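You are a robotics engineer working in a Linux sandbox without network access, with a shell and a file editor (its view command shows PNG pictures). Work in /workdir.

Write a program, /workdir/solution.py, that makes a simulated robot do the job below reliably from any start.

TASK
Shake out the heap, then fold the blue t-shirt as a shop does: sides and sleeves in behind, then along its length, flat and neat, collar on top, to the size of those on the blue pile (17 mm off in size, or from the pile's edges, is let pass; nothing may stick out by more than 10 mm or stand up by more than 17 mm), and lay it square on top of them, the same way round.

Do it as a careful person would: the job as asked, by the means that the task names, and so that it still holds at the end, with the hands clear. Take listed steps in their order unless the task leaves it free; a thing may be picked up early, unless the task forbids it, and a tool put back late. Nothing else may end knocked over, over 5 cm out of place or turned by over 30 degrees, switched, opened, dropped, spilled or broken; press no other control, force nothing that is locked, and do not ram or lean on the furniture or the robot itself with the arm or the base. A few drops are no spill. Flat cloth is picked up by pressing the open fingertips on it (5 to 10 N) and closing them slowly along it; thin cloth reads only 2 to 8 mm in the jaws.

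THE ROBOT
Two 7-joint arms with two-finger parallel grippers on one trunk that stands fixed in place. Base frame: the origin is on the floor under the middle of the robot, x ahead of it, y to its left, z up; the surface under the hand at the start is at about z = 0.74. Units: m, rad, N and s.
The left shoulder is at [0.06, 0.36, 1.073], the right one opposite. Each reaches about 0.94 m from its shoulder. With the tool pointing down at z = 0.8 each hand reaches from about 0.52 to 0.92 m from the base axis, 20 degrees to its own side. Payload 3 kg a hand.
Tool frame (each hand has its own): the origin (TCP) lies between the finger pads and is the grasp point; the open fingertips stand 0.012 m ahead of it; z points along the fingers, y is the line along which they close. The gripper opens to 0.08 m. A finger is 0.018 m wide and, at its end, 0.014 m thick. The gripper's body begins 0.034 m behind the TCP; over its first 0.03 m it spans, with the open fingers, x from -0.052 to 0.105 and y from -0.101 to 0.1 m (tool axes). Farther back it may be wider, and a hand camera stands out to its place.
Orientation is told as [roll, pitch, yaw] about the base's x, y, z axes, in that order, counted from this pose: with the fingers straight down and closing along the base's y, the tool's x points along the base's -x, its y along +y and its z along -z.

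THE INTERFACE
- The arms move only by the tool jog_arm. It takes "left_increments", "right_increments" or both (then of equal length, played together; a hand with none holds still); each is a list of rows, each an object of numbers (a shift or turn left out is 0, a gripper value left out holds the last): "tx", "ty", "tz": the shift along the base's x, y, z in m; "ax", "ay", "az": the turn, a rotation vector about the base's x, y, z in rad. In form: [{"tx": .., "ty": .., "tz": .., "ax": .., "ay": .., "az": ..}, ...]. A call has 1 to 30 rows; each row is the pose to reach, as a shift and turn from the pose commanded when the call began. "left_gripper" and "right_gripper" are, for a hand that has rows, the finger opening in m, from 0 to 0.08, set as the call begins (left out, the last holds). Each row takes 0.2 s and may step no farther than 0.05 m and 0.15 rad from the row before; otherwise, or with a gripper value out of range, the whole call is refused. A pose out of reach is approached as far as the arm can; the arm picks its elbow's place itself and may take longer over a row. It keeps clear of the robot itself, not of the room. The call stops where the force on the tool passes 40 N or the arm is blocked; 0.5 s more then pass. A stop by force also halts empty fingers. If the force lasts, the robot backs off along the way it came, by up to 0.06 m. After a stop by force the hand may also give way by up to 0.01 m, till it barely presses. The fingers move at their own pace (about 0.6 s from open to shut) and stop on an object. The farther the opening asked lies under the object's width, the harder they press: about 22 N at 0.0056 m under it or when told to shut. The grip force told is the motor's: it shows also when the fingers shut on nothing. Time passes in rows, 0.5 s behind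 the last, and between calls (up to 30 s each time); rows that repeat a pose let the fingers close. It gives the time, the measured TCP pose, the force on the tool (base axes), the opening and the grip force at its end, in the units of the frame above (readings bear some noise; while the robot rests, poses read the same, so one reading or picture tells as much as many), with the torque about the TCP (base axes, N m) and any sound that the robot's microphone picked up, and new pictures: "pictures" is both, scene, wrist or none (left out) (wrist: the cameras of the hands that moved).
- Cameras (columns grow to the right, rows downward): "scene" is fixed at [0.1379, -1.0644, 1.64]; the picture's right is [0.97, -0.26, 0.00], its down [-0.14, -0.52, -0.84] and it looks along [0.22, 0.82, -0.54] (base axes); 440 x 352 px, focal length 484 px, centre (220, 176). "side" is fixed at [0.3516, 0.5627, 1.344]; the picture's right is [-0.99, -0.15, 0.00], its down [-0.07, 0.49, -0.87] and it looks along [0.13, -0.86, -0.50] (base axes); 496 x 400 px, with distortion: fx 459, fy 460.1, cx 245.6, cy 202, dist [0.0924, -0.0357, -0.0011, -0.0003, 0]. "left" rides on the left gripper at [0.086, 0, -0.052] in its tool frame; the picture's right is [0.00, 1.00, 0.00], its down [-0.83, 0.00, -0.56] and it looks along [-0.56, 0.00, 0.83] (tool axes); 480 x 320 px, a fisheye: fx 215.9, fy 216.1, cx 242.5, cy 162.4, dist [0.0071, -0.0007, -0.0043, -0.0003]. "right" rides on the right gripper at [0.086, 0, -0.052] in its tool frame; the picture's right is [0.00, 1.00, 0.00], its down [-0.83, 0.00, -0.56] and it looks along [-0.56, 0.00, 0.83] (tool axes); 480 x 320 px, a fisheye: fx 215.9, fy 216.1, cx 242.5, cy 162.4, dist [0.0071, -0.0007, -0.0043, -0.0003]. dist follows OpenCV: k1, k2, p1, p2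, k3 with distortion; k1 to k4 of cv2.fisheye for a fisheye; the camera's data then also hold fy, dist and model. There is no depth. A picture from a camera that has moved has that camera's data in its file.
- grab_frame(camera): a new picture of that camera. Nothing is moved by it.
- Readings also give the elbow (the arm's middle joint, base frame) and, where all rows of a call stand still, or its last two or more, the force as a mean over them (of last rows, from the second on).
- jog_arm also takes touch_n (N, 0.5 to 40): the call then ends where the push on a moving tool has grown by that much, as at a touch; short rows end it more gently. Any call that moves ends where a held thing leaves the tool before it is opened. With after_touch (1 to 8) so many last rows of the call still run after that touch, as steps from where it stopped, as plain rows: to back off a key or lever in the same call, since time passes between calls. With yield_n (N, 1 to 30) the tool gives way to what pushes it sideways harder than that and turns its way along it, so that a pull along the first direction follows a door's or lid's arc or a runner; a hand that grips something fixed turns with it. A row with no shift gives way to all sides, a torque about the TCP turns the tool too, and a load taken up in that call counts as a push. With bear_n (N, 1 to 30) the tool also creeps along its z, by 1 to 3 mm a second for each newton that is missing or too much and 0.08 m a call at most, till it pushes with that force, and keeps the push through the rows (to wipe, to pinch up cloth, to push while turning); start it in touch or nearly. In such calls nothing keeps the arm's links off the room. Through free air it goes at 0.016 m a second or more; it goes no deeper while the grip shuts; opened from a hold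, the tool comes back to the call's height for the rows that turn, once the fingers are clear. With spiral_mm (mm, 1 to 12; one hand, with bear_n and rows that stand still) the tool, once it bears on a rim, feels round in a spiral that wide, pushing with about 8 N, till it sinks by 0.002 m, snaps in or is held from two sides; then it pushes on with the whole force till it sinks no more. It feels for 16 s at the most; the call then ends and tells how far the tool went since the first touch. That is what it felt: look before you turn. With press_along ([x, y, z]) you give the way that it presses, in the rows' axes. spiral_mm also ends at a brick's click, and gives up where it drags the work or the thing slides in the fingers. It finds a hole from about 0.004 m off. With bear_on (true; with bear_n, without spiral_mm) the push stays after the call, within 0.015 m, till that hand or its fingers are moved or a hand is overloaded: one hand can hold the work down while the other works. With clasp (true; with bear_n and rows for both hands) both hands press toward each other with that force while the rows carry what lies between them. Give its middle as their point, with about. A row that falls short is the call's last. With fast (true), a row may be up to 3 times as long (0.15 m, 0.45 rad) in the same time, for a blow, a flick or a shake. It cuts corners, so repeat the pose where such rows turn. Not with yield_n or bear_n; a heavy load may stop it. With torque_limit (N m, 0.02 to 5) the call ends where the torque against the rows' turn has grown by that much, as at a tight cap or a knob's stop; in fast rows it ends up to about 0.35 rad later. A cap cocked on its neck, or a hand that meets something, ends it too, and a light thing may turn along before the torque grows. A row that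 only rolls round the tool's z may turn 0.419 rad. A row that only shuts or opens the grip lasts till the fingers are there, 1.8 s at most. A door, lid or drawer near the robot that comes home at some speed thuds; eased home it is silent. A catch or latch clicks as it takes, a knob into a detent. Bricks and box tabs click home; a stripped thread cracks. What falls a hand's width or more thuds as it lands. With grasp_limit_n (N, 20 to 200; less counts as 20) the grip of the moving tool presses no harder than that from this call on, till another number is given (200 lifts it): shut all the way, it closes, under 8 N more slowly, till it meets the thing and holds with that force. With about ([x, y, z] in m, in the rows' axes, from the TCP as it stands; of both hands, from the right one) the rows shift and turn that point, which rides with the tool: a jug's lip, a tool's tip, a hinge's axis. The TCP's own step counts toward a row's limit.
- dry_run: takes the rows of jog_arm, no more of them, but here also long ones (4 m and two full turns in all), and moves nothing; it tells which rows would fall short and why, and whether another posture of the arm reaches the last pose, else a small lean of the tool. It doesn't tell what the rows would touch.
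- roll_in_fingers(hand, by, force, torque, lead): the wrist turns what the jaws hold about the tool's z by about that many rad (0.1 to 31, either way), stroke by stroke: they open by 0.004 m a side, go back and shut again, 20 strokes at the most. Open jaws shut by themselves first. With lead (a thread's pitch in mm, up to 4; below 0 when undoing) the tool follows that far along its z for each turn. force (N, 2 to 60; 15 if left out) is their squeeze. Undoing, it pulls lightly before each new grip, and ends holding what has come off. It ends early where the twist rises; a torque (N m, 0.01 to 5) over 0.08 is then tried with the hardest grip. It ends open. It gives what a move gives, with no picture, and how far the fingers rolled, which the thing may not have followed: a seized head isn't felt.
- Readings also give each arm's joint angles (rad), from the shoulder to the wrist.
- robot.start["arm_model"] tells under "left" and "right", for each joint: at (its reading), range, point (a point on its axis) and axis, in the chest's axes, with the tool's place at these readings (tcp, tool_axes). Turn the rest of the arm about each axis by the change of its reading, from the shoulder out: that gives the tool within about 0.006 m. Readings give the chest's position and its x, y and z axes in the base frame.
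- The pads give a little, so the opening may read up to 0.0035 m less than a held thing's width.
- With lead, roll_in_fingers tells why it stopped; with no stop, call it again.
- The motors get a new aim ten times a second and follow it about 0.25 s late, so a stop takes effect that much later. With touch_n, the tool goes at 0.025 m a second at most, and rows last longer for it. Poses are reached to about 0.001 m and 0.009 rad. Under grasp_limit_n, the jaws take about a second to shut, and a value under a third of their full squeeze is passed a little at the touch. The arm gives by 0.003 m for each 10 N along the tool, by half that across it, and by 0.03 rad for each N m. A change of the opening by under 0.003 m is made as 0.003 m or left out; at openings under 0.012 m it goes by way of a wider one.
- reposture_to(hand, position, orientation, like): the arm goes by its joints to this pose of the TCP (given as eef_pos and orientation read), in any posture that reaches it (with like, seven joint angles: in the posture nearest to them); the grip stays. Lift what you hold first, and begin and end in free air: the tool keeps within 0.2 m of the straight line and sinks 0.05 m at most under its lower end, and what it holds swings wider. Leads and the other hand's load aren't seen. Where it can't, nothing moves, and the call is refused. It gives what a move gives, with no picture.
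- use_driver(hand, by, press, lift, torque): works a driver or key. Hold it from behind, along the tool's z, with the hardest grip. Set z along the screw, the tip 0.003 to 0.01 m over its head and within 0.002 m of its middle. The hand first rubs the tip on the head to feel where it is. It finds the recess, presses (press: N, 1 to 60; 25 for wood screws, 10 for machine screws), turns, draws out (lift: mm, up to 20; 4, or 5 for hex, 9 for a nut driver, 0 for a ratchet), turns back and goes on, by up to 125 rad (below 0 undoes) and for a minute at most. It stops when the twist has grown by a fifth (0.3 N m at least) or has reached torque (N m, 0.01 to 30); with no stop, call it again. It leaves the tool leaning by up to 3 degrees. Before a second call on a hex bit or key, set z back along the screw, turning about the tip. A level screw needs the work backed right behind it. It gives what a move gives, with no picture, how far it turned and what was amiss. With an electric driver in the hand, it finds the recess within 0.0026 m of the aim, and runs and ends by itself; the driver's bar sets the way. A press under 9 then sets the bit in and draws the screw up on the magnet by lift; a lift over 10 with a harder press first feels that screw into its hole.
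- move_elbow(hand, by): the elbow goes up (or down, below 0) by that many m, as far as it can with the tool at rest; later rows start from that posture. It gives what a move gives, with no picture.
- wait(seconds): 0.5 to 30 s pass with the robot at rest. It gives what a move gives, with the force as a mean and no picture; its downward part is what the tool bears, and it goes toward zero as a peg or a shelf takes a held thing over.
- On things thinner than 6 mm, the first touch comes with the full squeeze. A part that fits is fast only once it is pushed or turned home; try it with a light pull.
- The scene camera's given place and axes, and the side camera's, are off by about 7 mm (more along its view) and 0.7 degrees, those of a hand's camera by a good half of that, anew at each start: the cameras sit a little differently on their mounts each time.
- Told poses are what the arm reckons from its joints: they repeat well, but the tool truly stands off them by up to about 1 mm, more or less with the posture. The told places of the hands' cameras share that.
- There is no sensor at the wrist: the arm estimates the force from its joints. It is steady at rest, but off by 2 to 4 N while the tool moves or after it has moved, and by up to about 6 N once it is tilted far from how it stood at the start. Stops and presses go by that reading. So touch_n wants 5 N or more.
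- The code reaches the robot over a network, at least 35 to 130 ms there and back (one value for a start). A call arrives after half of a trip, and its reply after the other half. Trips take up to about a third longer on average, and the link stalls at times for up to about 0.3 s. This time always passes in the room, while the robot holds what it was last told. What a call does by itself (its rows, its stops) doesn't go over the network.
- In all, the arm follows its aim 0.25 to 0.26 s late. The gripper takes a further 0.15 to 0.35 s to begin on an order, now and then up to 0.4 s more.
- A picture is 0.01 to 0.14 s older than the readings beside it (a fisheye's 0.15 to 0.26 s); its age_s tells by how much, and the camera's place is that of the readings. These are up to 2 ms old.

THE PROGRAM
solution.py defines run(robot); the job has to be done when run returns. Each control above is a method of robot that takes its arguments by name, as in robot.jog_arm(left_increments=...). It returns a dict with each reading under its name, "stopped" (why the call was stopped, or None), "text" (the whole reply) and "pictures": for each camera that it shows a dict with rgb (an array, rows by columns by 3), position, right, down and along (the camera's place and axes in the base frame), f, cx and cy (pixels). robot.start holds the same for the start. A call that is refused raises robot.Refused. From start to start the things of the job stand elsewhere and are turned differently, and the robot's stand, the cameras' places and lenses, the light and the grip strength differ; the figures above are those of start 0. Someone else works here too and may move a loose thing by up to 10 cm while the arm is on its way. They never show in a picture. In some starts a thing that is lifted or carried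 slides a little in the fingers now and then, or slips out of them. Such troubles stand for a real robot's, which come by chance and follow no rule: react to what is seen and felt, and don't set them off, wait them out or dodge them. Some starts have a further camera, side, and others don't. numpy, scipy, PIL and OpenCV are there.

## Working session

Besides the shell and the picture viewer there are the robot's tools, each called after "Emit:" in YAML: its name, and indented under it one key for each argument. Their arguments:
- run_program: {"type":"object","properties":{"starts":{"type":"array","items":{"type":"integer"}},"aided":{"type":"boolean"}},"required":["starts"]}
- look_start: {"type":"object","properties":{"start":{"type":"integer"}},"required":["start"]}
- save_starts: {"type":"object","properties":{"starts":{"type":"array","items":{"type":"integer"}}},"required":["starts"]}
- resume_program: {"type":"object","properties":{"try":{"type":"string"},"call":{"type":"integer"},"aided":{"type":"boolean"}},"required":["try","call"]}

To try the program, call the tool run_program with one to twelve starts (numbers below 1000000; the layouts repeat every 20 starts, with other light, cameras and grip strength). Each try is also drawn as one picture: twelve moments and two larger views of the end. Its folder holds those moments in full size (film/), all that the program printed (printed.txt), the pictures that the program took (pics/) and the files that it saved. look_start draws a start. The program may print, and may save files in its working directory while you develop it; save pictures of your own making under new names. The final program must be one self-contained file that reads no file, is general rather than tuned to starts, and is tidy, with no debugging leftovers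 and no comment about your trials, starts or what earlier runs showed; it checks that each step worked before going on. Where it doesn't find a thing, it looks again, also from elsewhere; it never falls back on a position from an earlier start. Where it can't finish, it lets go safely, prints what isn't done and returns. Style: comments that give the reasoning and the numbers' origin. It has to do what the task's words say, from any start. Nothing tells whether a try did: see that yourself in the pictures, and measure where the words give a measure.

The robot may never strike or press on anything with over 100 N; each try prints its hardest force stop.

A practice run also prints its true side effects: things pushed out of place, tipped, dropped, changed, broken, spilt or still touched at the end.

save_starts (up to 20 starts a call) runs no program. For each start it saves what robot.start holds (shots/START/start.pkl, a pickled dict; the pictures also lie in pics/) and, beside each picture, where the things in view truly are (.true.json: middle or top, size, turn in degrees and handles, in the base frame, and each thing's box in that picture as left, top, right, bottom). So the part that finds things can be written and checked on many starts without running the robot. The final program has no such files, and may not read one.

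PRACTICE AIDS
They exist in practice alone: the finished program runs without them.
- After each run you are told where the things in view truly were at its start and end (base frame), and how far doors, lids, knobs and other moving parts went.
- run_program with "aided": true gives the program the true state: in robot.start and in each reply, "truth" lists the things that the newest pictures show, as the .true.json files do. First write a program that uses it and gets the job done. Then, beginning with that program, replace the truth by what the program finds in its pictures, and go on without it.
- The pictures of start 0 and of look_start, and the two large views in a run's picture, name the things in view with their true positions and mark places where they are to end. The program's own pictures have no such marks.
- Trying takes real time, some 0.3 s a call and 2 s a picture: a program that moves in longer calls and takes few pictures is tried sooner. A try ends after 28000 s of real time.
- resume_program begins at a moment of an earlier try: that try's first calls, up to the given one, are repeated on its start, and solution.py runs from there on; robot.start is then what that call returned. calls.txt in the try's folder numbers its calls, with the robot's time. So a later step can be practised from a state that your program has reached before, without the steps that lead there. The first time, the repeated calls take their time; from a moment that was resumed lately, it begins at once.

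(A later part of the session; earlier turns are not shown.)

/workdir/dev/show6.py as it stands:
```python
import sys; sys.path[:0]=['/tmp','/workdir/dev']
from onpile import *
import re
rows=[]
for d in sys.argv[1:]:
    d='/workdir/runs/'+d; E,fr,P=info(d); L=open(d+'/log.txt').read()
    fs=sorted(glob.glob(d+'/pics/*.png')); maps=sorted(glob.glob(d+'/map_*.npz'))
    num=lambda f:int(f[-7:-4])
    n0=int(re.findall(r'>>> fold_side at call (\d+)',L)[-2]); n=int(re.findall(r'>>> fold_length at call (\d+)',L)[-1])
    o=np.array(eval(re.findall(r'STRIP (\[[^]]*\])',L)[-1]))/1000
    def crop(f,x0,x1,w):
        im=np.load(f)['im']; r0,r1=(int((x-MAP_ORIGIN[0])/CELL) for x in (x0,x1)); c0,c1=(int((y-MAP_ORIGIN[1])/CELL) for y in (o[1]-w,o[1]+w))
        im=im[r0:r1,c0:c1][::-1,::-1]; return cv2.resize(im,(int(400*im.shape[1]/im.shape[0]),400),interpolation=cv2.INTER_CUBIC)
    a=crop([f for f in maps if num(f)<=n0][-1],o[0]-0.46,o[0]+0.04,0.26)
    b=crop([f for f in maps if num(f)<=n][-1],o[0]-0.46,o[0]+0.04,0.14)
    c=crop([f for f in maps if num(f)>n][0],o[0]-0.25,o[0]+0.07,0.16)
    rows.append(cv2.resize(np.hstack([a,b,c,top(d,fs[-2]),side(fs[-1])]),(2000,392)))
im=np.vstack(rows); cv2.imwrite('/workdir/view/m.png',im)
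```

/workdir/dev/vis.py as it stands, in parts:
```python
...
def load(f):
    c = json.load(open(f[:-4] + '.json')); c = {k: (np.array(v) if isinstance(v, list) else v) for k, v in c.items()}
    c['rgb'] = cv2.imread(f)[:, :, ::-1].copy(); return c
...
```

```bash
cd /workdir; grep -E '^\[(25[0-9]|24[89]|42[3-9]|43[0-9])\]|REFUSED' runs/034_start53/log.txt | grep -v snap | sed -e 's/F=\[[^]]*\]//g' | cut -c1-220; python3 dev/show6.py 034_start{40,42,43,44}
```

```text
[248] bear_down<pinch<stack  t=466.1 real=2624 L[0.587, 0.039, 0.766, -1.473, 0.014, -0.098] w=0.04  R[0.603, -0.114, 0.766, 1.668, -0.014, 0.099] w=0.04  
[249] bear_down<pinch<stack  t=467.5 real=2633 L[0.587, 0.039, 0.762, -1.473, 0.017, -0.098] w=0.04  R[0.604, -0.114, 0.761, 1.669, -0.01, 0.099] w=0.04  
[250] pinch<stack<do  t=469.3 real=2649 L[0.588, 0.039, 0.762, -1.473, 0.012, -0.098] w=0.0075  R[0.604, -0.113, 0.761, 1.668, -0.014, 0.104] w=0.0055  
[251] carry<stack<do  t=473.5 real=2685 L[0.755, 0.056, 1.058, -1.461, 0.029, -0.241] w=0.0072  R[0.772, -0.097, 1.058, 1.673, -0.009, 0.237] w=0.0055  
[252] REFUSED jog_arm was refused: row 15 steps farther than a row can; nothing moved
[253] let_go<do  t=477.1 real=2713 L[0.513, 0.052, 1.14, -1.459, 0.025, -0.245] w=0.0072  R[0.531, -0.101, 1.14, 1.675, -0.008, 0.237] w=0.0055  
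[254] let_go<do  t=480.1 real=2738 L[0.514, 0.052, 0.84, -1.459, 0.023, -0.242] w=0.0072  R[0.531, -0.101, 0.841, 1.677, -0.01, 0.237] w=0.0055  
[255] let_go<do  t=481.3 real=2746 L[0.514, 0.052, 0.84, -1.459, 0.023, -0.242] w=0.0403  R[0.53, -0.1, 0.841, 1.677, -0.01, 0.237] w=0.0406  
[256] rise<let_go<do  t=482.1 real=2751 L[0.515, 0.052, 0.928, -1.459, 0.022, -0.24] w=0.0403  R[0.531, -0.102, 0.929, 1.675, -0.011, 0.236] w=0.0406  
[257] go<look<spread_out  t=484.1 real=2756 L[0.595, 0.274, 1.145, -0.007, -0.312, 0.0] w=0.08  R[0.595, -0.324, 1.145, 0.003, -0.311, 0.004] w=0.08  
[258] straighten_elbow<look<spread_out reposture_to t=485.6 real=2757 R[0.595, -0.324, 1.146, 0.004, -0.309, 0.004] w=0.08  
[423] bear_down<pinch<stack  t=792.2 real=4179 L[0.621, 0.026, 0.765, -1.51, 0.008, -0.098] w=0.04  R[0.632, -0.155, 0.766, 1.626, -0.001, 0.099] w=0.0397  
[424] bear_down<pinch<stack  t=793.7 real=4187 L[0.621, 0.026, 0.761, -1.511, 0.013, -0.099] w=0.04  R[0.632, -0.154, 0.762, 1.628, -0.002, 0.099] w=0.04  
[425] pinch<stack<do  t=795.5 real=4201 L[0.622, 0.025, 0.761, -1.51, 0.011, -0.099] w=0.0061  R[0.631, -0.154, 0.76, 1.628, -0.001, 0.101] w=0.0029  
[426] carry<stack<do  t=800.2 real=4228 L[0.79, 0.036, 1.057, -1.518, 0.145, -0.299] w=0.0061  R[0.8, -0.145, 1.058, 1.626, 0.055, 0.257] w=0.0029  
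[427] REFUSED jog_arm was refused: row 14 steps farther than a row can; nothing moved
[428] let_go<do  t=803.8 real=4252 L[0.517, 0.046, 1.139, -1.517, 0.148, -0.3] w=0.0061  R[0.528, -0.134, 1.141, 1.622, 0.056, 0.26] w=0.0029  
[429] let_go<do  t=806.1 real=4269 L[0.517, 0.045, 0.84, -1.515, 0.151, -0.299] w=0.0061  R[0.528, -0.134, 0.84, 1.625, 0.058, 0.255] w=0.0029  
[430] let_go<do  t=807.3 real=4277 L[0.517, 0.045, 0.84, -1.515, 0.151, -0.299] w=0.04  R[0.528, -0.134, 0.84, 1.625, 0.058, 0.253] w=0.04  
[431] rise<let_go<do  t=808.1 real=4282 L[0.518, 0.046, 0.929, -1.513, 0.149, -0.297] w=0.04  R[0.53, -0.135, 0.929, 1.621, 0.059, 0.253] w=0.04  
[432] go<look<spread_out  t=810.1 real=4286 L[0.595, 0.254, 1.146, -0.001, -0.311, -0.006] w=0.08  R[0.594, -0.344, 1.145, 0.004, -0.31, 0.006] w=0.08  
[433] straighten_elbow<look<spread_out reposture_to t=812.5 real=4288 R[0.595, -0.344, 1.145, 0.006, -0.313, 0.005] w=0.08  
/034_start40 top 0.814 corners u,v [[81, -118], [-74, -117], [-85, 81], [87, 83]] neck [20. 91.] centre [  1. -18.] 0.794
/034_start42 top 0.811 corners u,v [[86, -107], [-85, -108], [-95, 84], [95, 89]] neck [ 7. 98.] centre [  0. -11.] 0.793
/034_start43 top 0.812 corners u,v [[-81, -104], [-94, 83], [104, 82], [91, -100]] neck [ -1. 103.] centre [ 2. -9.] 0.793
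/034_start44 top 0.815 corners u,v [[74, -119], [-74, -119], [-81, 91], [109, 69]] neck [15. 98.] centre [  5. -21.] 0.792
```

View /workdir/view/m.png

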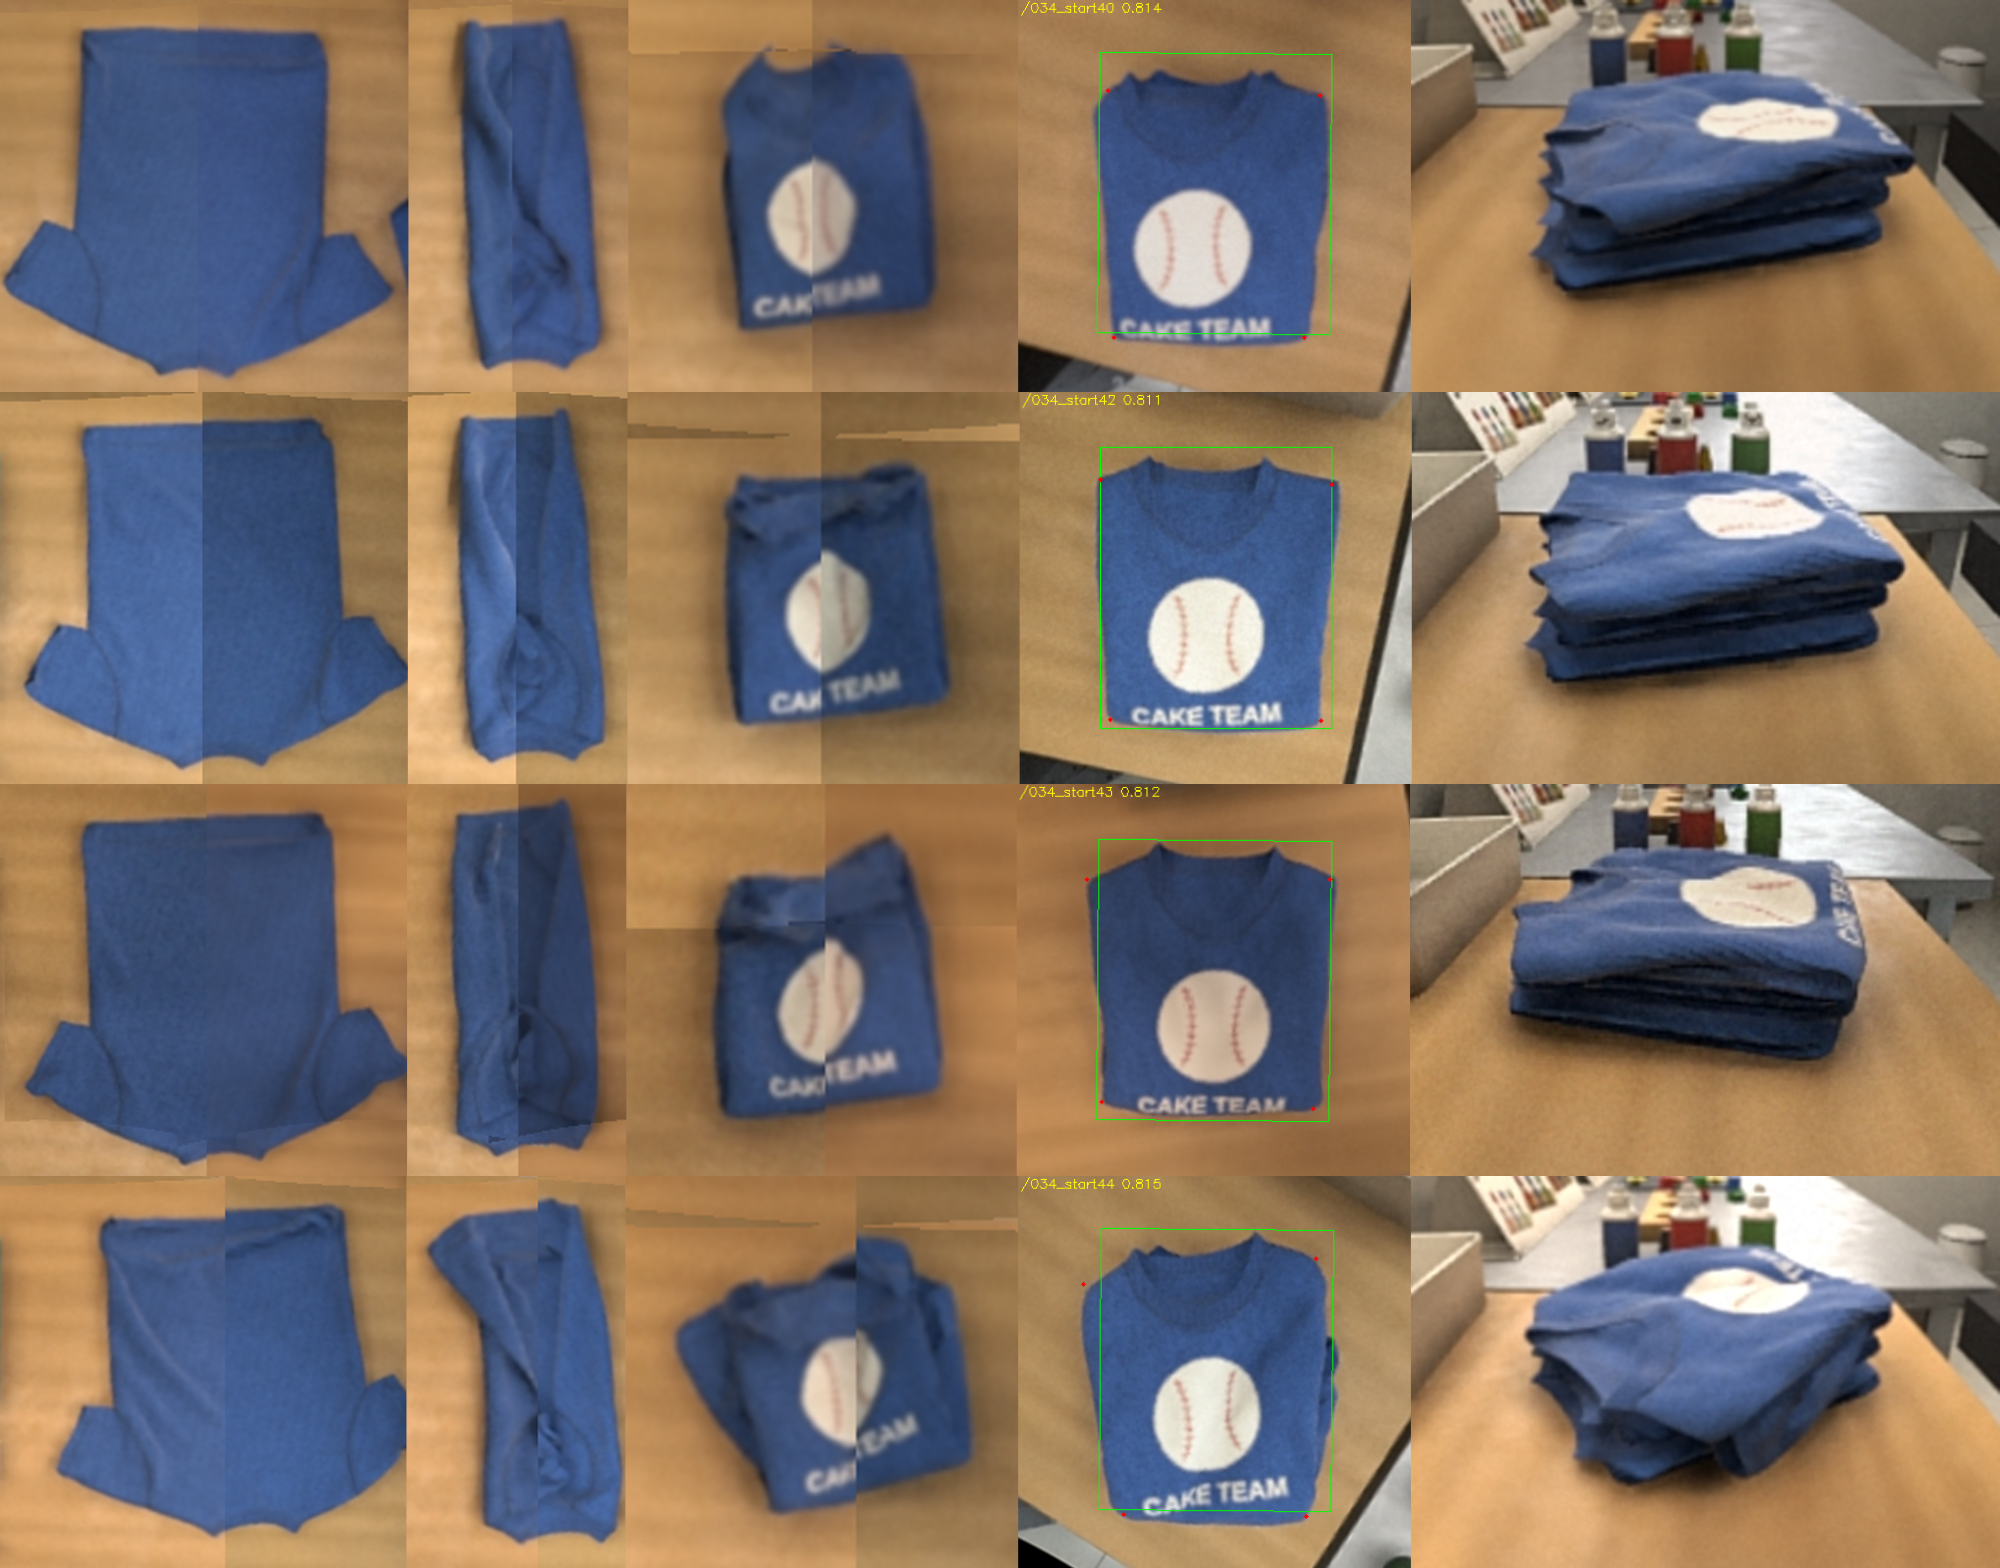

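```bash
cd /workdir; python3 - <<'E'
import json,glob
for f in sorted(glob.glob('runs/034_start53/pics/*.true.json'))[:3]: print(f)
E
ls runs/034_start53 runs/034_start53/pics | head -20; cat dev/seq.py
```

```text
runs/034_start53:
calls.txt
film
film.png
log.txt
map_030.npz
map_071.npz
map_088.npz
map_103.npz
map_129.npz
map_145.npz
map_160.npz
map_167.npz
map_178.npz
map_194.npz
map_205.npz
map_214.npz
map_230.npz
map_244.npz
map_260.npz
# seq.py width run_start:call,call,... : maps (no overlay) at these calls, one row each
import sys,glob; sys.path[:0]=['/tmp','/workdir/dev']
from dv import *
w=int(sys.argv[1]); rows=[]
for a in sys.argv[2:]:
    d,sel=a.split(':'); fs=sorted(glob.glob(f'/workdir/runs/{d}/map_*.npz')); num=lambda f:int(f[-7:-4])
    if '-' in sel: lo,hi=map(int,sel.split('-')); fs=[f for f in fs if lo<=num(f)<=hi]
    else: fs=[f for f in fs if str(num(f)) in sel.split(',')]
    ims=[]
    for f in fs:
        z=np.load(f); e=float(z['edge']); m=float(z['middle'])
        r0,r1=(int((x-MAP_ORIGIN[0])/CELL) for x in (e-0.02,e+0.6)); c0,c1=(int((y-MAP_ORIGIN[1])/CELL) for y in (m-0.31,m+0.31))
        im=cv2.resize((255*(z['im'][r0:r1,c0:c1][::-1,::-1]/255)**0.85).astype(np.uint8),(w,w),interpolation=cv2.INTER_CUBIC); cv2.putText(im,f'{d[-7:]} {num(f)}',(2,12),0,0.45,(0,0,0),1); ims.append(im)
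    rows.append(ims)
n=max(map(len,rows)); cv2.imwrite('/workdir/view/m.png',np.vstack([np.hstack(r+[np.zeros((w,w,3),np.uint8)]*(n-len(r))) for r in rows]))
```

```bash
cd /workdir; cat dev/kin.py; python3 - <<'E'
import pickle,numpy as np,cv2,glob
S=pickle.load(open('shots/0/start.pkl','rb')); 
for j in S['arm_model']['left']['joints'] if 'joints' in S['arm_model']['left'] else S['arm_model']['left'].items(): print(j)
fs=sorted(glob.glob('runs/034_start53/map_*.npz')); T=[]
for f in fs:
    im=np.load(f)['im'][200:420,0:260][::-1,::-1].copy(); cv2.putText(im,f[-7:-4],(3,15),0,0.5,(0,0,255)); T.append(im)
while len(T)%7: T.append(T[0]*0)
cv2.imwrite('view/m.png',np.vstack([np.hstack(T[i:i+7]) for i in range(0,len(T),7)]))
E
grep -E "^\[[0-9]+\] carry<stack" -A1 runs/034_start43/log.txt | sed -e 's/F=\[[^]]*\]//g' | cut -c1-200
```

```text
import numpy as np, pickle
from scipy.spatial.transform import Rotation as Rot
S = pickle.load(open('/workdir/shots/0/start.pkl', 'rb'))
CH = np.array([0, 0, 1.073])
def rodr(a, t):
    K = np.array([[0, -a[2], a[1]], [a[2], 0, -a[0]], [-a[1], a[0], 0]])
    return np.eye(3) + np.sin(t) * K + (1 - np.cos(t)) * K @ K
class Kin:
    def __init__(s, h):
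        m = S['arm_model'][h]; s.at = np.array(m['at']); s.rng = np.array(m['range']); s.P = np.array(m['point']) + CH
        s.A = np.array(m['axis']); s.A /= np.linalg.norm(s.A, axis=1)[:, None]; s.tcp = np.array(m['tcp']) + CH; s.T = np.array(m['tool_axes']).T
    def fk(s, q):
        R = np.eye(3); t = np.zeros(3); P = []; A = []
        for i in range(7):
            p = R @ s.P[i] + t; a = R @ s.A[i]; P.append(p); A.append(a)
            Q = rodr(a, q[i] - s.at[i]); R = Q @ R; t = Q @ (t - p) + p
        return R @ s.tcp + t, R @ s.T, np.array(P), np.array(A)
    def ik(s, p, R, q=None, it=60):
        q = s.at.copy() if q is None else q.copy()
        for _ in range(it):
            x, Q, P, A = s.fk(q)
            e = np.r_[p - x, 0.3 * Rot.from_matrix(R @ Q.T).as_rotvec()]
            if np.linalg.norm(e) < 3e-4: break
            J = np.vstack([np.cross(A, x - P).T, 0.3 * A.T])
            w = np.ones(7)
            for k in range(2):
                dq = w * ((J * w).T @ np.linalg.solve((J * w) @ (J * w).T + 1e-4 * np.eye(6), e))
                dq *= min(1, 0.3 / np.abs(dq).max())
                bad = (q + dq < s.rng[:, 0]) | (q + dq > s.rng[:, 1])
                if not bad.any(): break
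                w[bad] = 0.02
            q = np.clip(q + dq, s.rng[:, 0], s.rng[:, 1])
        return q, np.linalg.norm(e)
    def path(s, poses, q=None, verbose=True):
        q = s.at.copy() if q is None else q
        for p, R in poses:
            x, Q, _, _ = s.fk(q); v = Rot.from_matrix(R @ Q.T).as_rotvec(); worst = 0
            for u in np.linspace(0, 1, 13)[1:]:
                q, e = s.ik(x + (np.array(p) - x) * u, Rot.from_rotvec(v * u).as_matrix() @ Q, q, 25); worst = max(worst, e)
            if verbose: print(np.round(p, 2), 'err %.3f/%.3f' % (e, worst), 'q', np.round(q, 2), 'margin %.2f' % np.minimum(q - s.rng[:, 0], s.rng[:, 1] - q).min(), 'elbow', np.round(s.fk(q)[2][3], 2), 'wrist', np.round(s.fk(q)[2][5], 2))
        return q
('at', [0.28187, 0.32742, 0.13561, 1.61495, -0.04677, 1.20358, 0.42761])
('range', [[-2.86234, 2.86234], [-1.72788, 1.72788], [-2.86234, 2.86234], [0.10472, 3.03687], [-2.86234, 2.86234], [-0.57596, 3.12414], [-3.64774, 2.07694]])
('point', [[0.06, 0.36, 0.0], [0.06, 0.36, 0.0], [0.1576, 0.3317, 0.2992], [0.2289, 0.2995, 0.2729], [0.5835, 0.1423, 0.2115], [0.5835, 0.1423, 0.2115], [0.6635, 0.1059, 0.1043]])
('axis', [[0.0, 0.0, -1.0], [0.2781, 0.9606, 0.0], [-0.309, 0.0895, -0.9468], [0.3986, 0.9161, -0.0435], [-0.849, 0.3865, 0.3602], [0.4143, 0.9101, 0.0001], [0.0011, -0.0006, 1.0]])
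('slides', [False, False, False, False, False, False, False])
('tcp', [0.6634, 0.1059, 0.0043])
('tool_axes', [[-1.0, -0.0003, 0.0011], [-0.0003, 1.0, 0.0006], [-0.0011, 0.0006, -1.0]])
[221] carry<stack<do  t=357.7 real=1962 L[0.831, 0.155, 1.058, -1.442, 0.173, -0.281] w=0.0083  R[0.85, 0.006, 1.058, 1.703, 0.487, 0.486] w=0.0073  
      Q [0.108, 0.735, 0.169, 1.101, 0.138, 1.082, -1.271] [0.204, 0.853, 0.333, 1.101, 0.045, 0.578, -1.388]
[222] carry<stack<do  t=362.7 real=2013 L[0.718, -0.254, 1.022, -1.753, 0.515, -0.76] w=0.0078  R[0.691, -0.4, 1.022, 1.386, 0.044, 0.232] w=0.007  
      Q [0.552, 0.981, 0.328, 1.094, 0.079, 0.211, -1.213] [-0.302, 0.295, 0.199, 1.826, 0.209, 1.016, -1.607]
--
[224] carry<stack<do  t=366.8 real=2064 L[0.5, -0.214, 0.812, -1.754, -0.043, -0.233] w=0.0073  R[0.473, -0.361, 0.811, 1.386, 0.047, 0.232] w=0.007  
      Q [0.721, 0.824, 0.201, 1.595, 0.07, 0.588, -0.962] [-0.335, 0.211, 0.33, 2.658, 0.613, 0.288, -1.988]
```

```bash
cd /workdir && wc -l src/*.py && cat src/a_arms.py
```

```text
  236 src/a_arms.py
  275 src/b_eyes.py
  157 src/c_shape.py
  745 src/d_job.py
 1413 total
"""Shakes out a heaped t-shirt, folds it as a shop does and lays it on the pile of folded ones.

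1. The pile is measured with the hand cameras; it gives the size to fold to.
2. The shirt is shaken and hung by its corners till it lies open and face down.
3. Each side with its sleeve is folded onto the back, then the collar half over the hem half.
4. Both hands lift the packet by its fold and lay it on the pile.
Each step is checked, by the jaws' opening or in pictures. Lengths are in m, angles in rad.
"""
import itertools
from contextlib import suppress

import cv2
import numpy as np
from scipy.ndimage import map_coordinates
from scipy.optimize import least_squares
from scipy.spatial.transform import Rotation

HANDS = ("left", "right")
SIDE = {"left": 1, "right": -1}
OTHER = {"left": "right", "right": "left"}
QUARTER = np.pi / 2
TABLE = 0.74                                # height of the work top, from the task
SHOULDER = np.array([0.06, 0.36, 1.073])    # the left one, from the task


class Setback(Exception):
    """A step did not work out; the job goes on from a fresh look at the table."""


class GiveUp(Exception):
    """The job cannot be finished."""


def unit(vector):
    return np.asarray(vector, float) / np.linalg.norm(vector)


def heading(angle):
    return np.array([np.cos(angle), np.sin(angle)])


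def bearing(vector):
    return float(np.arctan2(vector[1], vector[0]))


def leftward(vector):
    return np.array([-vector[1], vector[0]])


def wrap(angle):
    return (angle + np.pi) % (2 * np.pi) - np.pi


# ---------------------------------------------------------------------------------- hand poses
# A pose is [x, y, z, yaw, lean x, lean y]. At yaw 0 the jaws close along y and the camera sits on
# the robot's side of the hand; the lean tips the fingers from straight down toward that direction.
# Such poses can be blended linearly, and the wrist then turns the way that its joint allows.

FINGERS_DOWN = np.diag([-1.0, 1.0, -1.0])
# The last joint runs from -3.65 to 2.08 rad (arm_model). As yaw, counted from the arm's own
# direction and positive where the camera swings outward, that is this range, less 0.25 each side.
WRIST_RANGE = (-1.83, 3.40)
NEAREST, FARTHEST = 0.18, 0.685     # the wrist's distance from the shoulder, within the elbow's range
# Points on the underside of the gripper's body and of its camera, in tool axes (from the task).
HAND_UNDERSIDE = np.array([[x, y, -0.034] for x in (-0.052, -0.01, 0.035) for y in np.linspace(-0.101, 0.101, 11)]
                          + [[x, y, -0.034] for x in (0.055, 0.075, 0.095, 0.115) for y in (-0.03, 0, 0.03)])


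def pose_at(xy, z, yaw=0.0, lean=(0.0, 0.0)):
    return np.array([xy[0], xy[1], z, yaw, lean[0], lean[1]], float)


def tipping(lean):
    return Rotation.from_rotvec([lean[1], -lean[0], 0.0])


def attitude(pose):
    return (tipping(pose[4:]) * Rotation.from_rotvec([0, 0, pose[3]])).as_matrix() @ FINGERS_DOWN


def from_shoulder(hand, xy):
    return np.asarray(xy[:2]) - SHOULDER[:2] * [1, SIDE[hand]]


def wrist_turn(hand, xy, yaw):
    return -SIDE[hand] * (yaw - bearing(from_shoulder(hand, xy)))


def unwound(hand, xy, yaw):
    """The same yaw, plus the whole turns that bring it nearest to the middle of the wrist's range."""
    offset = wrist_turn(hand, xy, yaw) - np.mean(WRIST_RANGE)
    return yaw - SIDE[hand] * (wrap(offset) - offset)


def wrist_limited(hand, xy, yaw):
    turn = wrist_turn(hand, xy, yaw)
    return yaw - SIDE[hand] * (np.clip(turn, *WRIST_RANGE) - turn)


def wrist_distance(hand, pose):
    """Shoulder to wrist centre, which lies 0.207 m behind the TCP and 0.088 m inward (arm_model)."""
    fingers = attitude(pose)[:, 2]
    flange = pose[:3] - 0.207 * fingers - SHOULDER * [1, SIDE[hand], 1]
    return np.linalg.norm(flange - 0.088 * unit(flange - (flange @ fingers) * fingers))


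def within_reach(hand, pose):
    """The pose, leaned just enough to keep the wrist where the elbow's range lets it go."""
    pose = pose.copy()
    outward = unit(from_shoulder(hand, pose))
    for _ in range(45):
        distance = wrist_distance(hand, pose)
        if NEAREST <= distance <= FARTHEST:
            break
        pose[4:] += 0.015 * outward * (1 if distance > 0.5 else -1)
    return pose


def hands_gap(first, second):
    """The least distance, seen from above, between the bodies of two hands in these poses."""
    first, second = ((pose[:3] + HAND_UNDERSIDE @ attitude(pose).T)[:, :2] for pose in (first, second))
    return np.linalg.norm(first[:, None] - second, axis=-1).min()


def arms_gap(places):
    """How far, seen from above, the nearer hand stays on its own side of the arm that reaches past it."""
    gaps = [np.inf]
    for hand in HANDS:
        arm = unit(from_shoulder(OTHER[hand], places[OTHER[hand]]))
        offset = places[hand][:2] - places[OTHER[hand]][:2]
        if offset @ arm < 0:
            gaps.append(SIDE[hand] * offset @ leftward(arm))
    return min(gaps)


class Arms:
    """Moves the hands through poses, and raises Setback where they do not get there."""

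    def __init__(self, robot):
        self.robot = robot
        self.state = dict(robot.start)

    def call(self, name, **arguments):
        try:
            reply = getattr(self.robot, name)(**arguments)
        except self.robot.Refused as refusal:
            raise Setback(f"{name} was refused: {refusal}") from refusal
        self.state.update(reply)
        return reply

    def attitude(self, hand):
        return Rotation.from_euler("xyz", self.state[hand + "_orientation"]).as_matrix() @ FINGERS_DOWN

    def pose(self, hand):
        position, axes = self.state[hand + "_eef_pos"], self.attitude(hand)
        lean = axes[:2, 2] / np.sinc(np.arccos(np.clip(-axes[2, 2], -1, 1)) / np.pi)
        yaw = bearing(-tipping(lean).inv().apply(axes[:, 0]))
        return pose_at(position, position[2], unwound(hand, position, yaw), lean)

    def holds(self, hand):
        # Empty jaws shut to 0.5 mm or less; cloth keeps them 2 mm or more apart.
        return 0.001 < self.state[hand + "_width"] < 0.025

    def rows(self, hand, poses):
        start, axes = self.pose(hand)[:3], self.attitude(hand)
        steps = [np.r_[pose[:3] - start, Rotation.from_matrix(attitude(pose) @ axes.T).as_rotvec()]
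                 for pose in poses]
        return [dict(zip(("tx", "ty", "tz", "ax", "ay", "az"), step.tolist())) for step in steps]

    def follow(self, paths, opening=None, **options):
        """Plays equally long lists of poses, one for each hand that moves."""
        paths = {hand: [within_reach(hand, pose) for pose in path] for hand, path in paths.items()}
        count, done = len(next(iter(paths.values()))), 0
        while done < count:
            # A call takes 30 rows, and its rotation vectors have to stay short of half a turn.
            end = done + 1
            while end < min(count, done + 30) and all(
                    abs(path[end][3] - path[done][3]) < 2.3 for path in paths.values()):
                end += 1
            arguments = {hand + "_increments": self.rows(hand, path[done:end]) for hand, path in paths.items()}
            if opening is not None:
                arguments.update({hand + "_gripper": opening for hand in paths})
            reply = self.call("jog_arm", **arguments, **options)
            if reply["stopped"]:
                if "touch_n" in options and all(self.holds(hand) for hand in paths):
                    return
                raise Setback(f"a move was stopped: {reply['stopped']}")
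            for hand, path in paths.items():
                if "bear_n" not in options and np.linalg.norm(self.pose(hand)[:3] - path[end - 1][:3]) > 0.015:
                    raise Setback(f"the {hand} arm fell short")
            done = end

    def line(self, goals, step=0.04, turn=0.12, start=None):
        """Straight paths to the goal poses, in rows no longer than step (m) and turn (rad)."""
        start = start or {hand: self.pose(hand) for hand in goals}
        changes = {hand: within_reach(hand, goal) - start[hand] for hand, goal in goals.items()}
        count = int(max(1, *(np.ceil(max(np.linalg.norm(change[:3]) / step, np.linalg.norm(change[3:]) / turn))
                             for change in changes.values())))
        return {hand: [start[hand] + change * (row + 1) / count for row in range(count)]
                for hand, change in changes.items()}

    def move(self, *waypoints, step=0.04, turn=0.12, rest=0, opening=None, **options):
        """Goes through the waypoints (each a dict of hand: pose) without a halt, then rests some rows."""
        paths = {hand: [self.pose(hand)] for hand in waypoints[0]}
        for goals in waypoints:
            leg = self.line(goals, step, turn, {hand: path[-1] for hand, path in paths.items()})
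            paths = {hand: path + leg[hand] for hand, path in paths.items()}
        self.follow({hand: path[1:] + path[-1:] * rest for hand, path in paths.items()}, opening, **options)

    def dash(self, *waypoints, **options):
        """A quick move of empty hands through free air."""
        self.move(*waypoints, step=0.09, turn=0.3, fast=True, **options)

    def shifted(self, hands, shift):
        return {hand: self.pose(hand) + np.r_[shift, 0, 0, 0] for hand in hands}

    def level(self, hands, z):
        return {hand: np.r_[self.pose(hand)[:2], z, self.pose(hand)[3:]] for hand in hands}

    def stay(self, hands, **options):
        self.follow({hand: [self.pose(hand)] for hand in hands}, **options)

    def straighten_elbow(self, hand, always=False):
        """Over many moves the elbow creeps sideways; this puts it back upright, with the hand in place."""
        joints = self.state[hand + "_joint angles"]
        if not always and abs(joints[2]) < 0.35 and abs(joints[4]) < 0.8:
            return
        pose = self.pose(hand)
        swing = -SIDE[hand] * bearing(from_shoulder(hand, pose))
        upright = [swing, 0.1, 0.0, 1.7, 0.0, 1.6, -wrist_turn(hand, pose, pose[3])]
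        try:
            self.call("reposture_to", hand=hand, position=list(self.state[hand + "_eef_pos"]),
                      orientation=list(self.state[hand + "_orientation"]), like=[float(a) for a in upright])
        except Setback:
            pass    # nothing has moved, and the present posture still works
```

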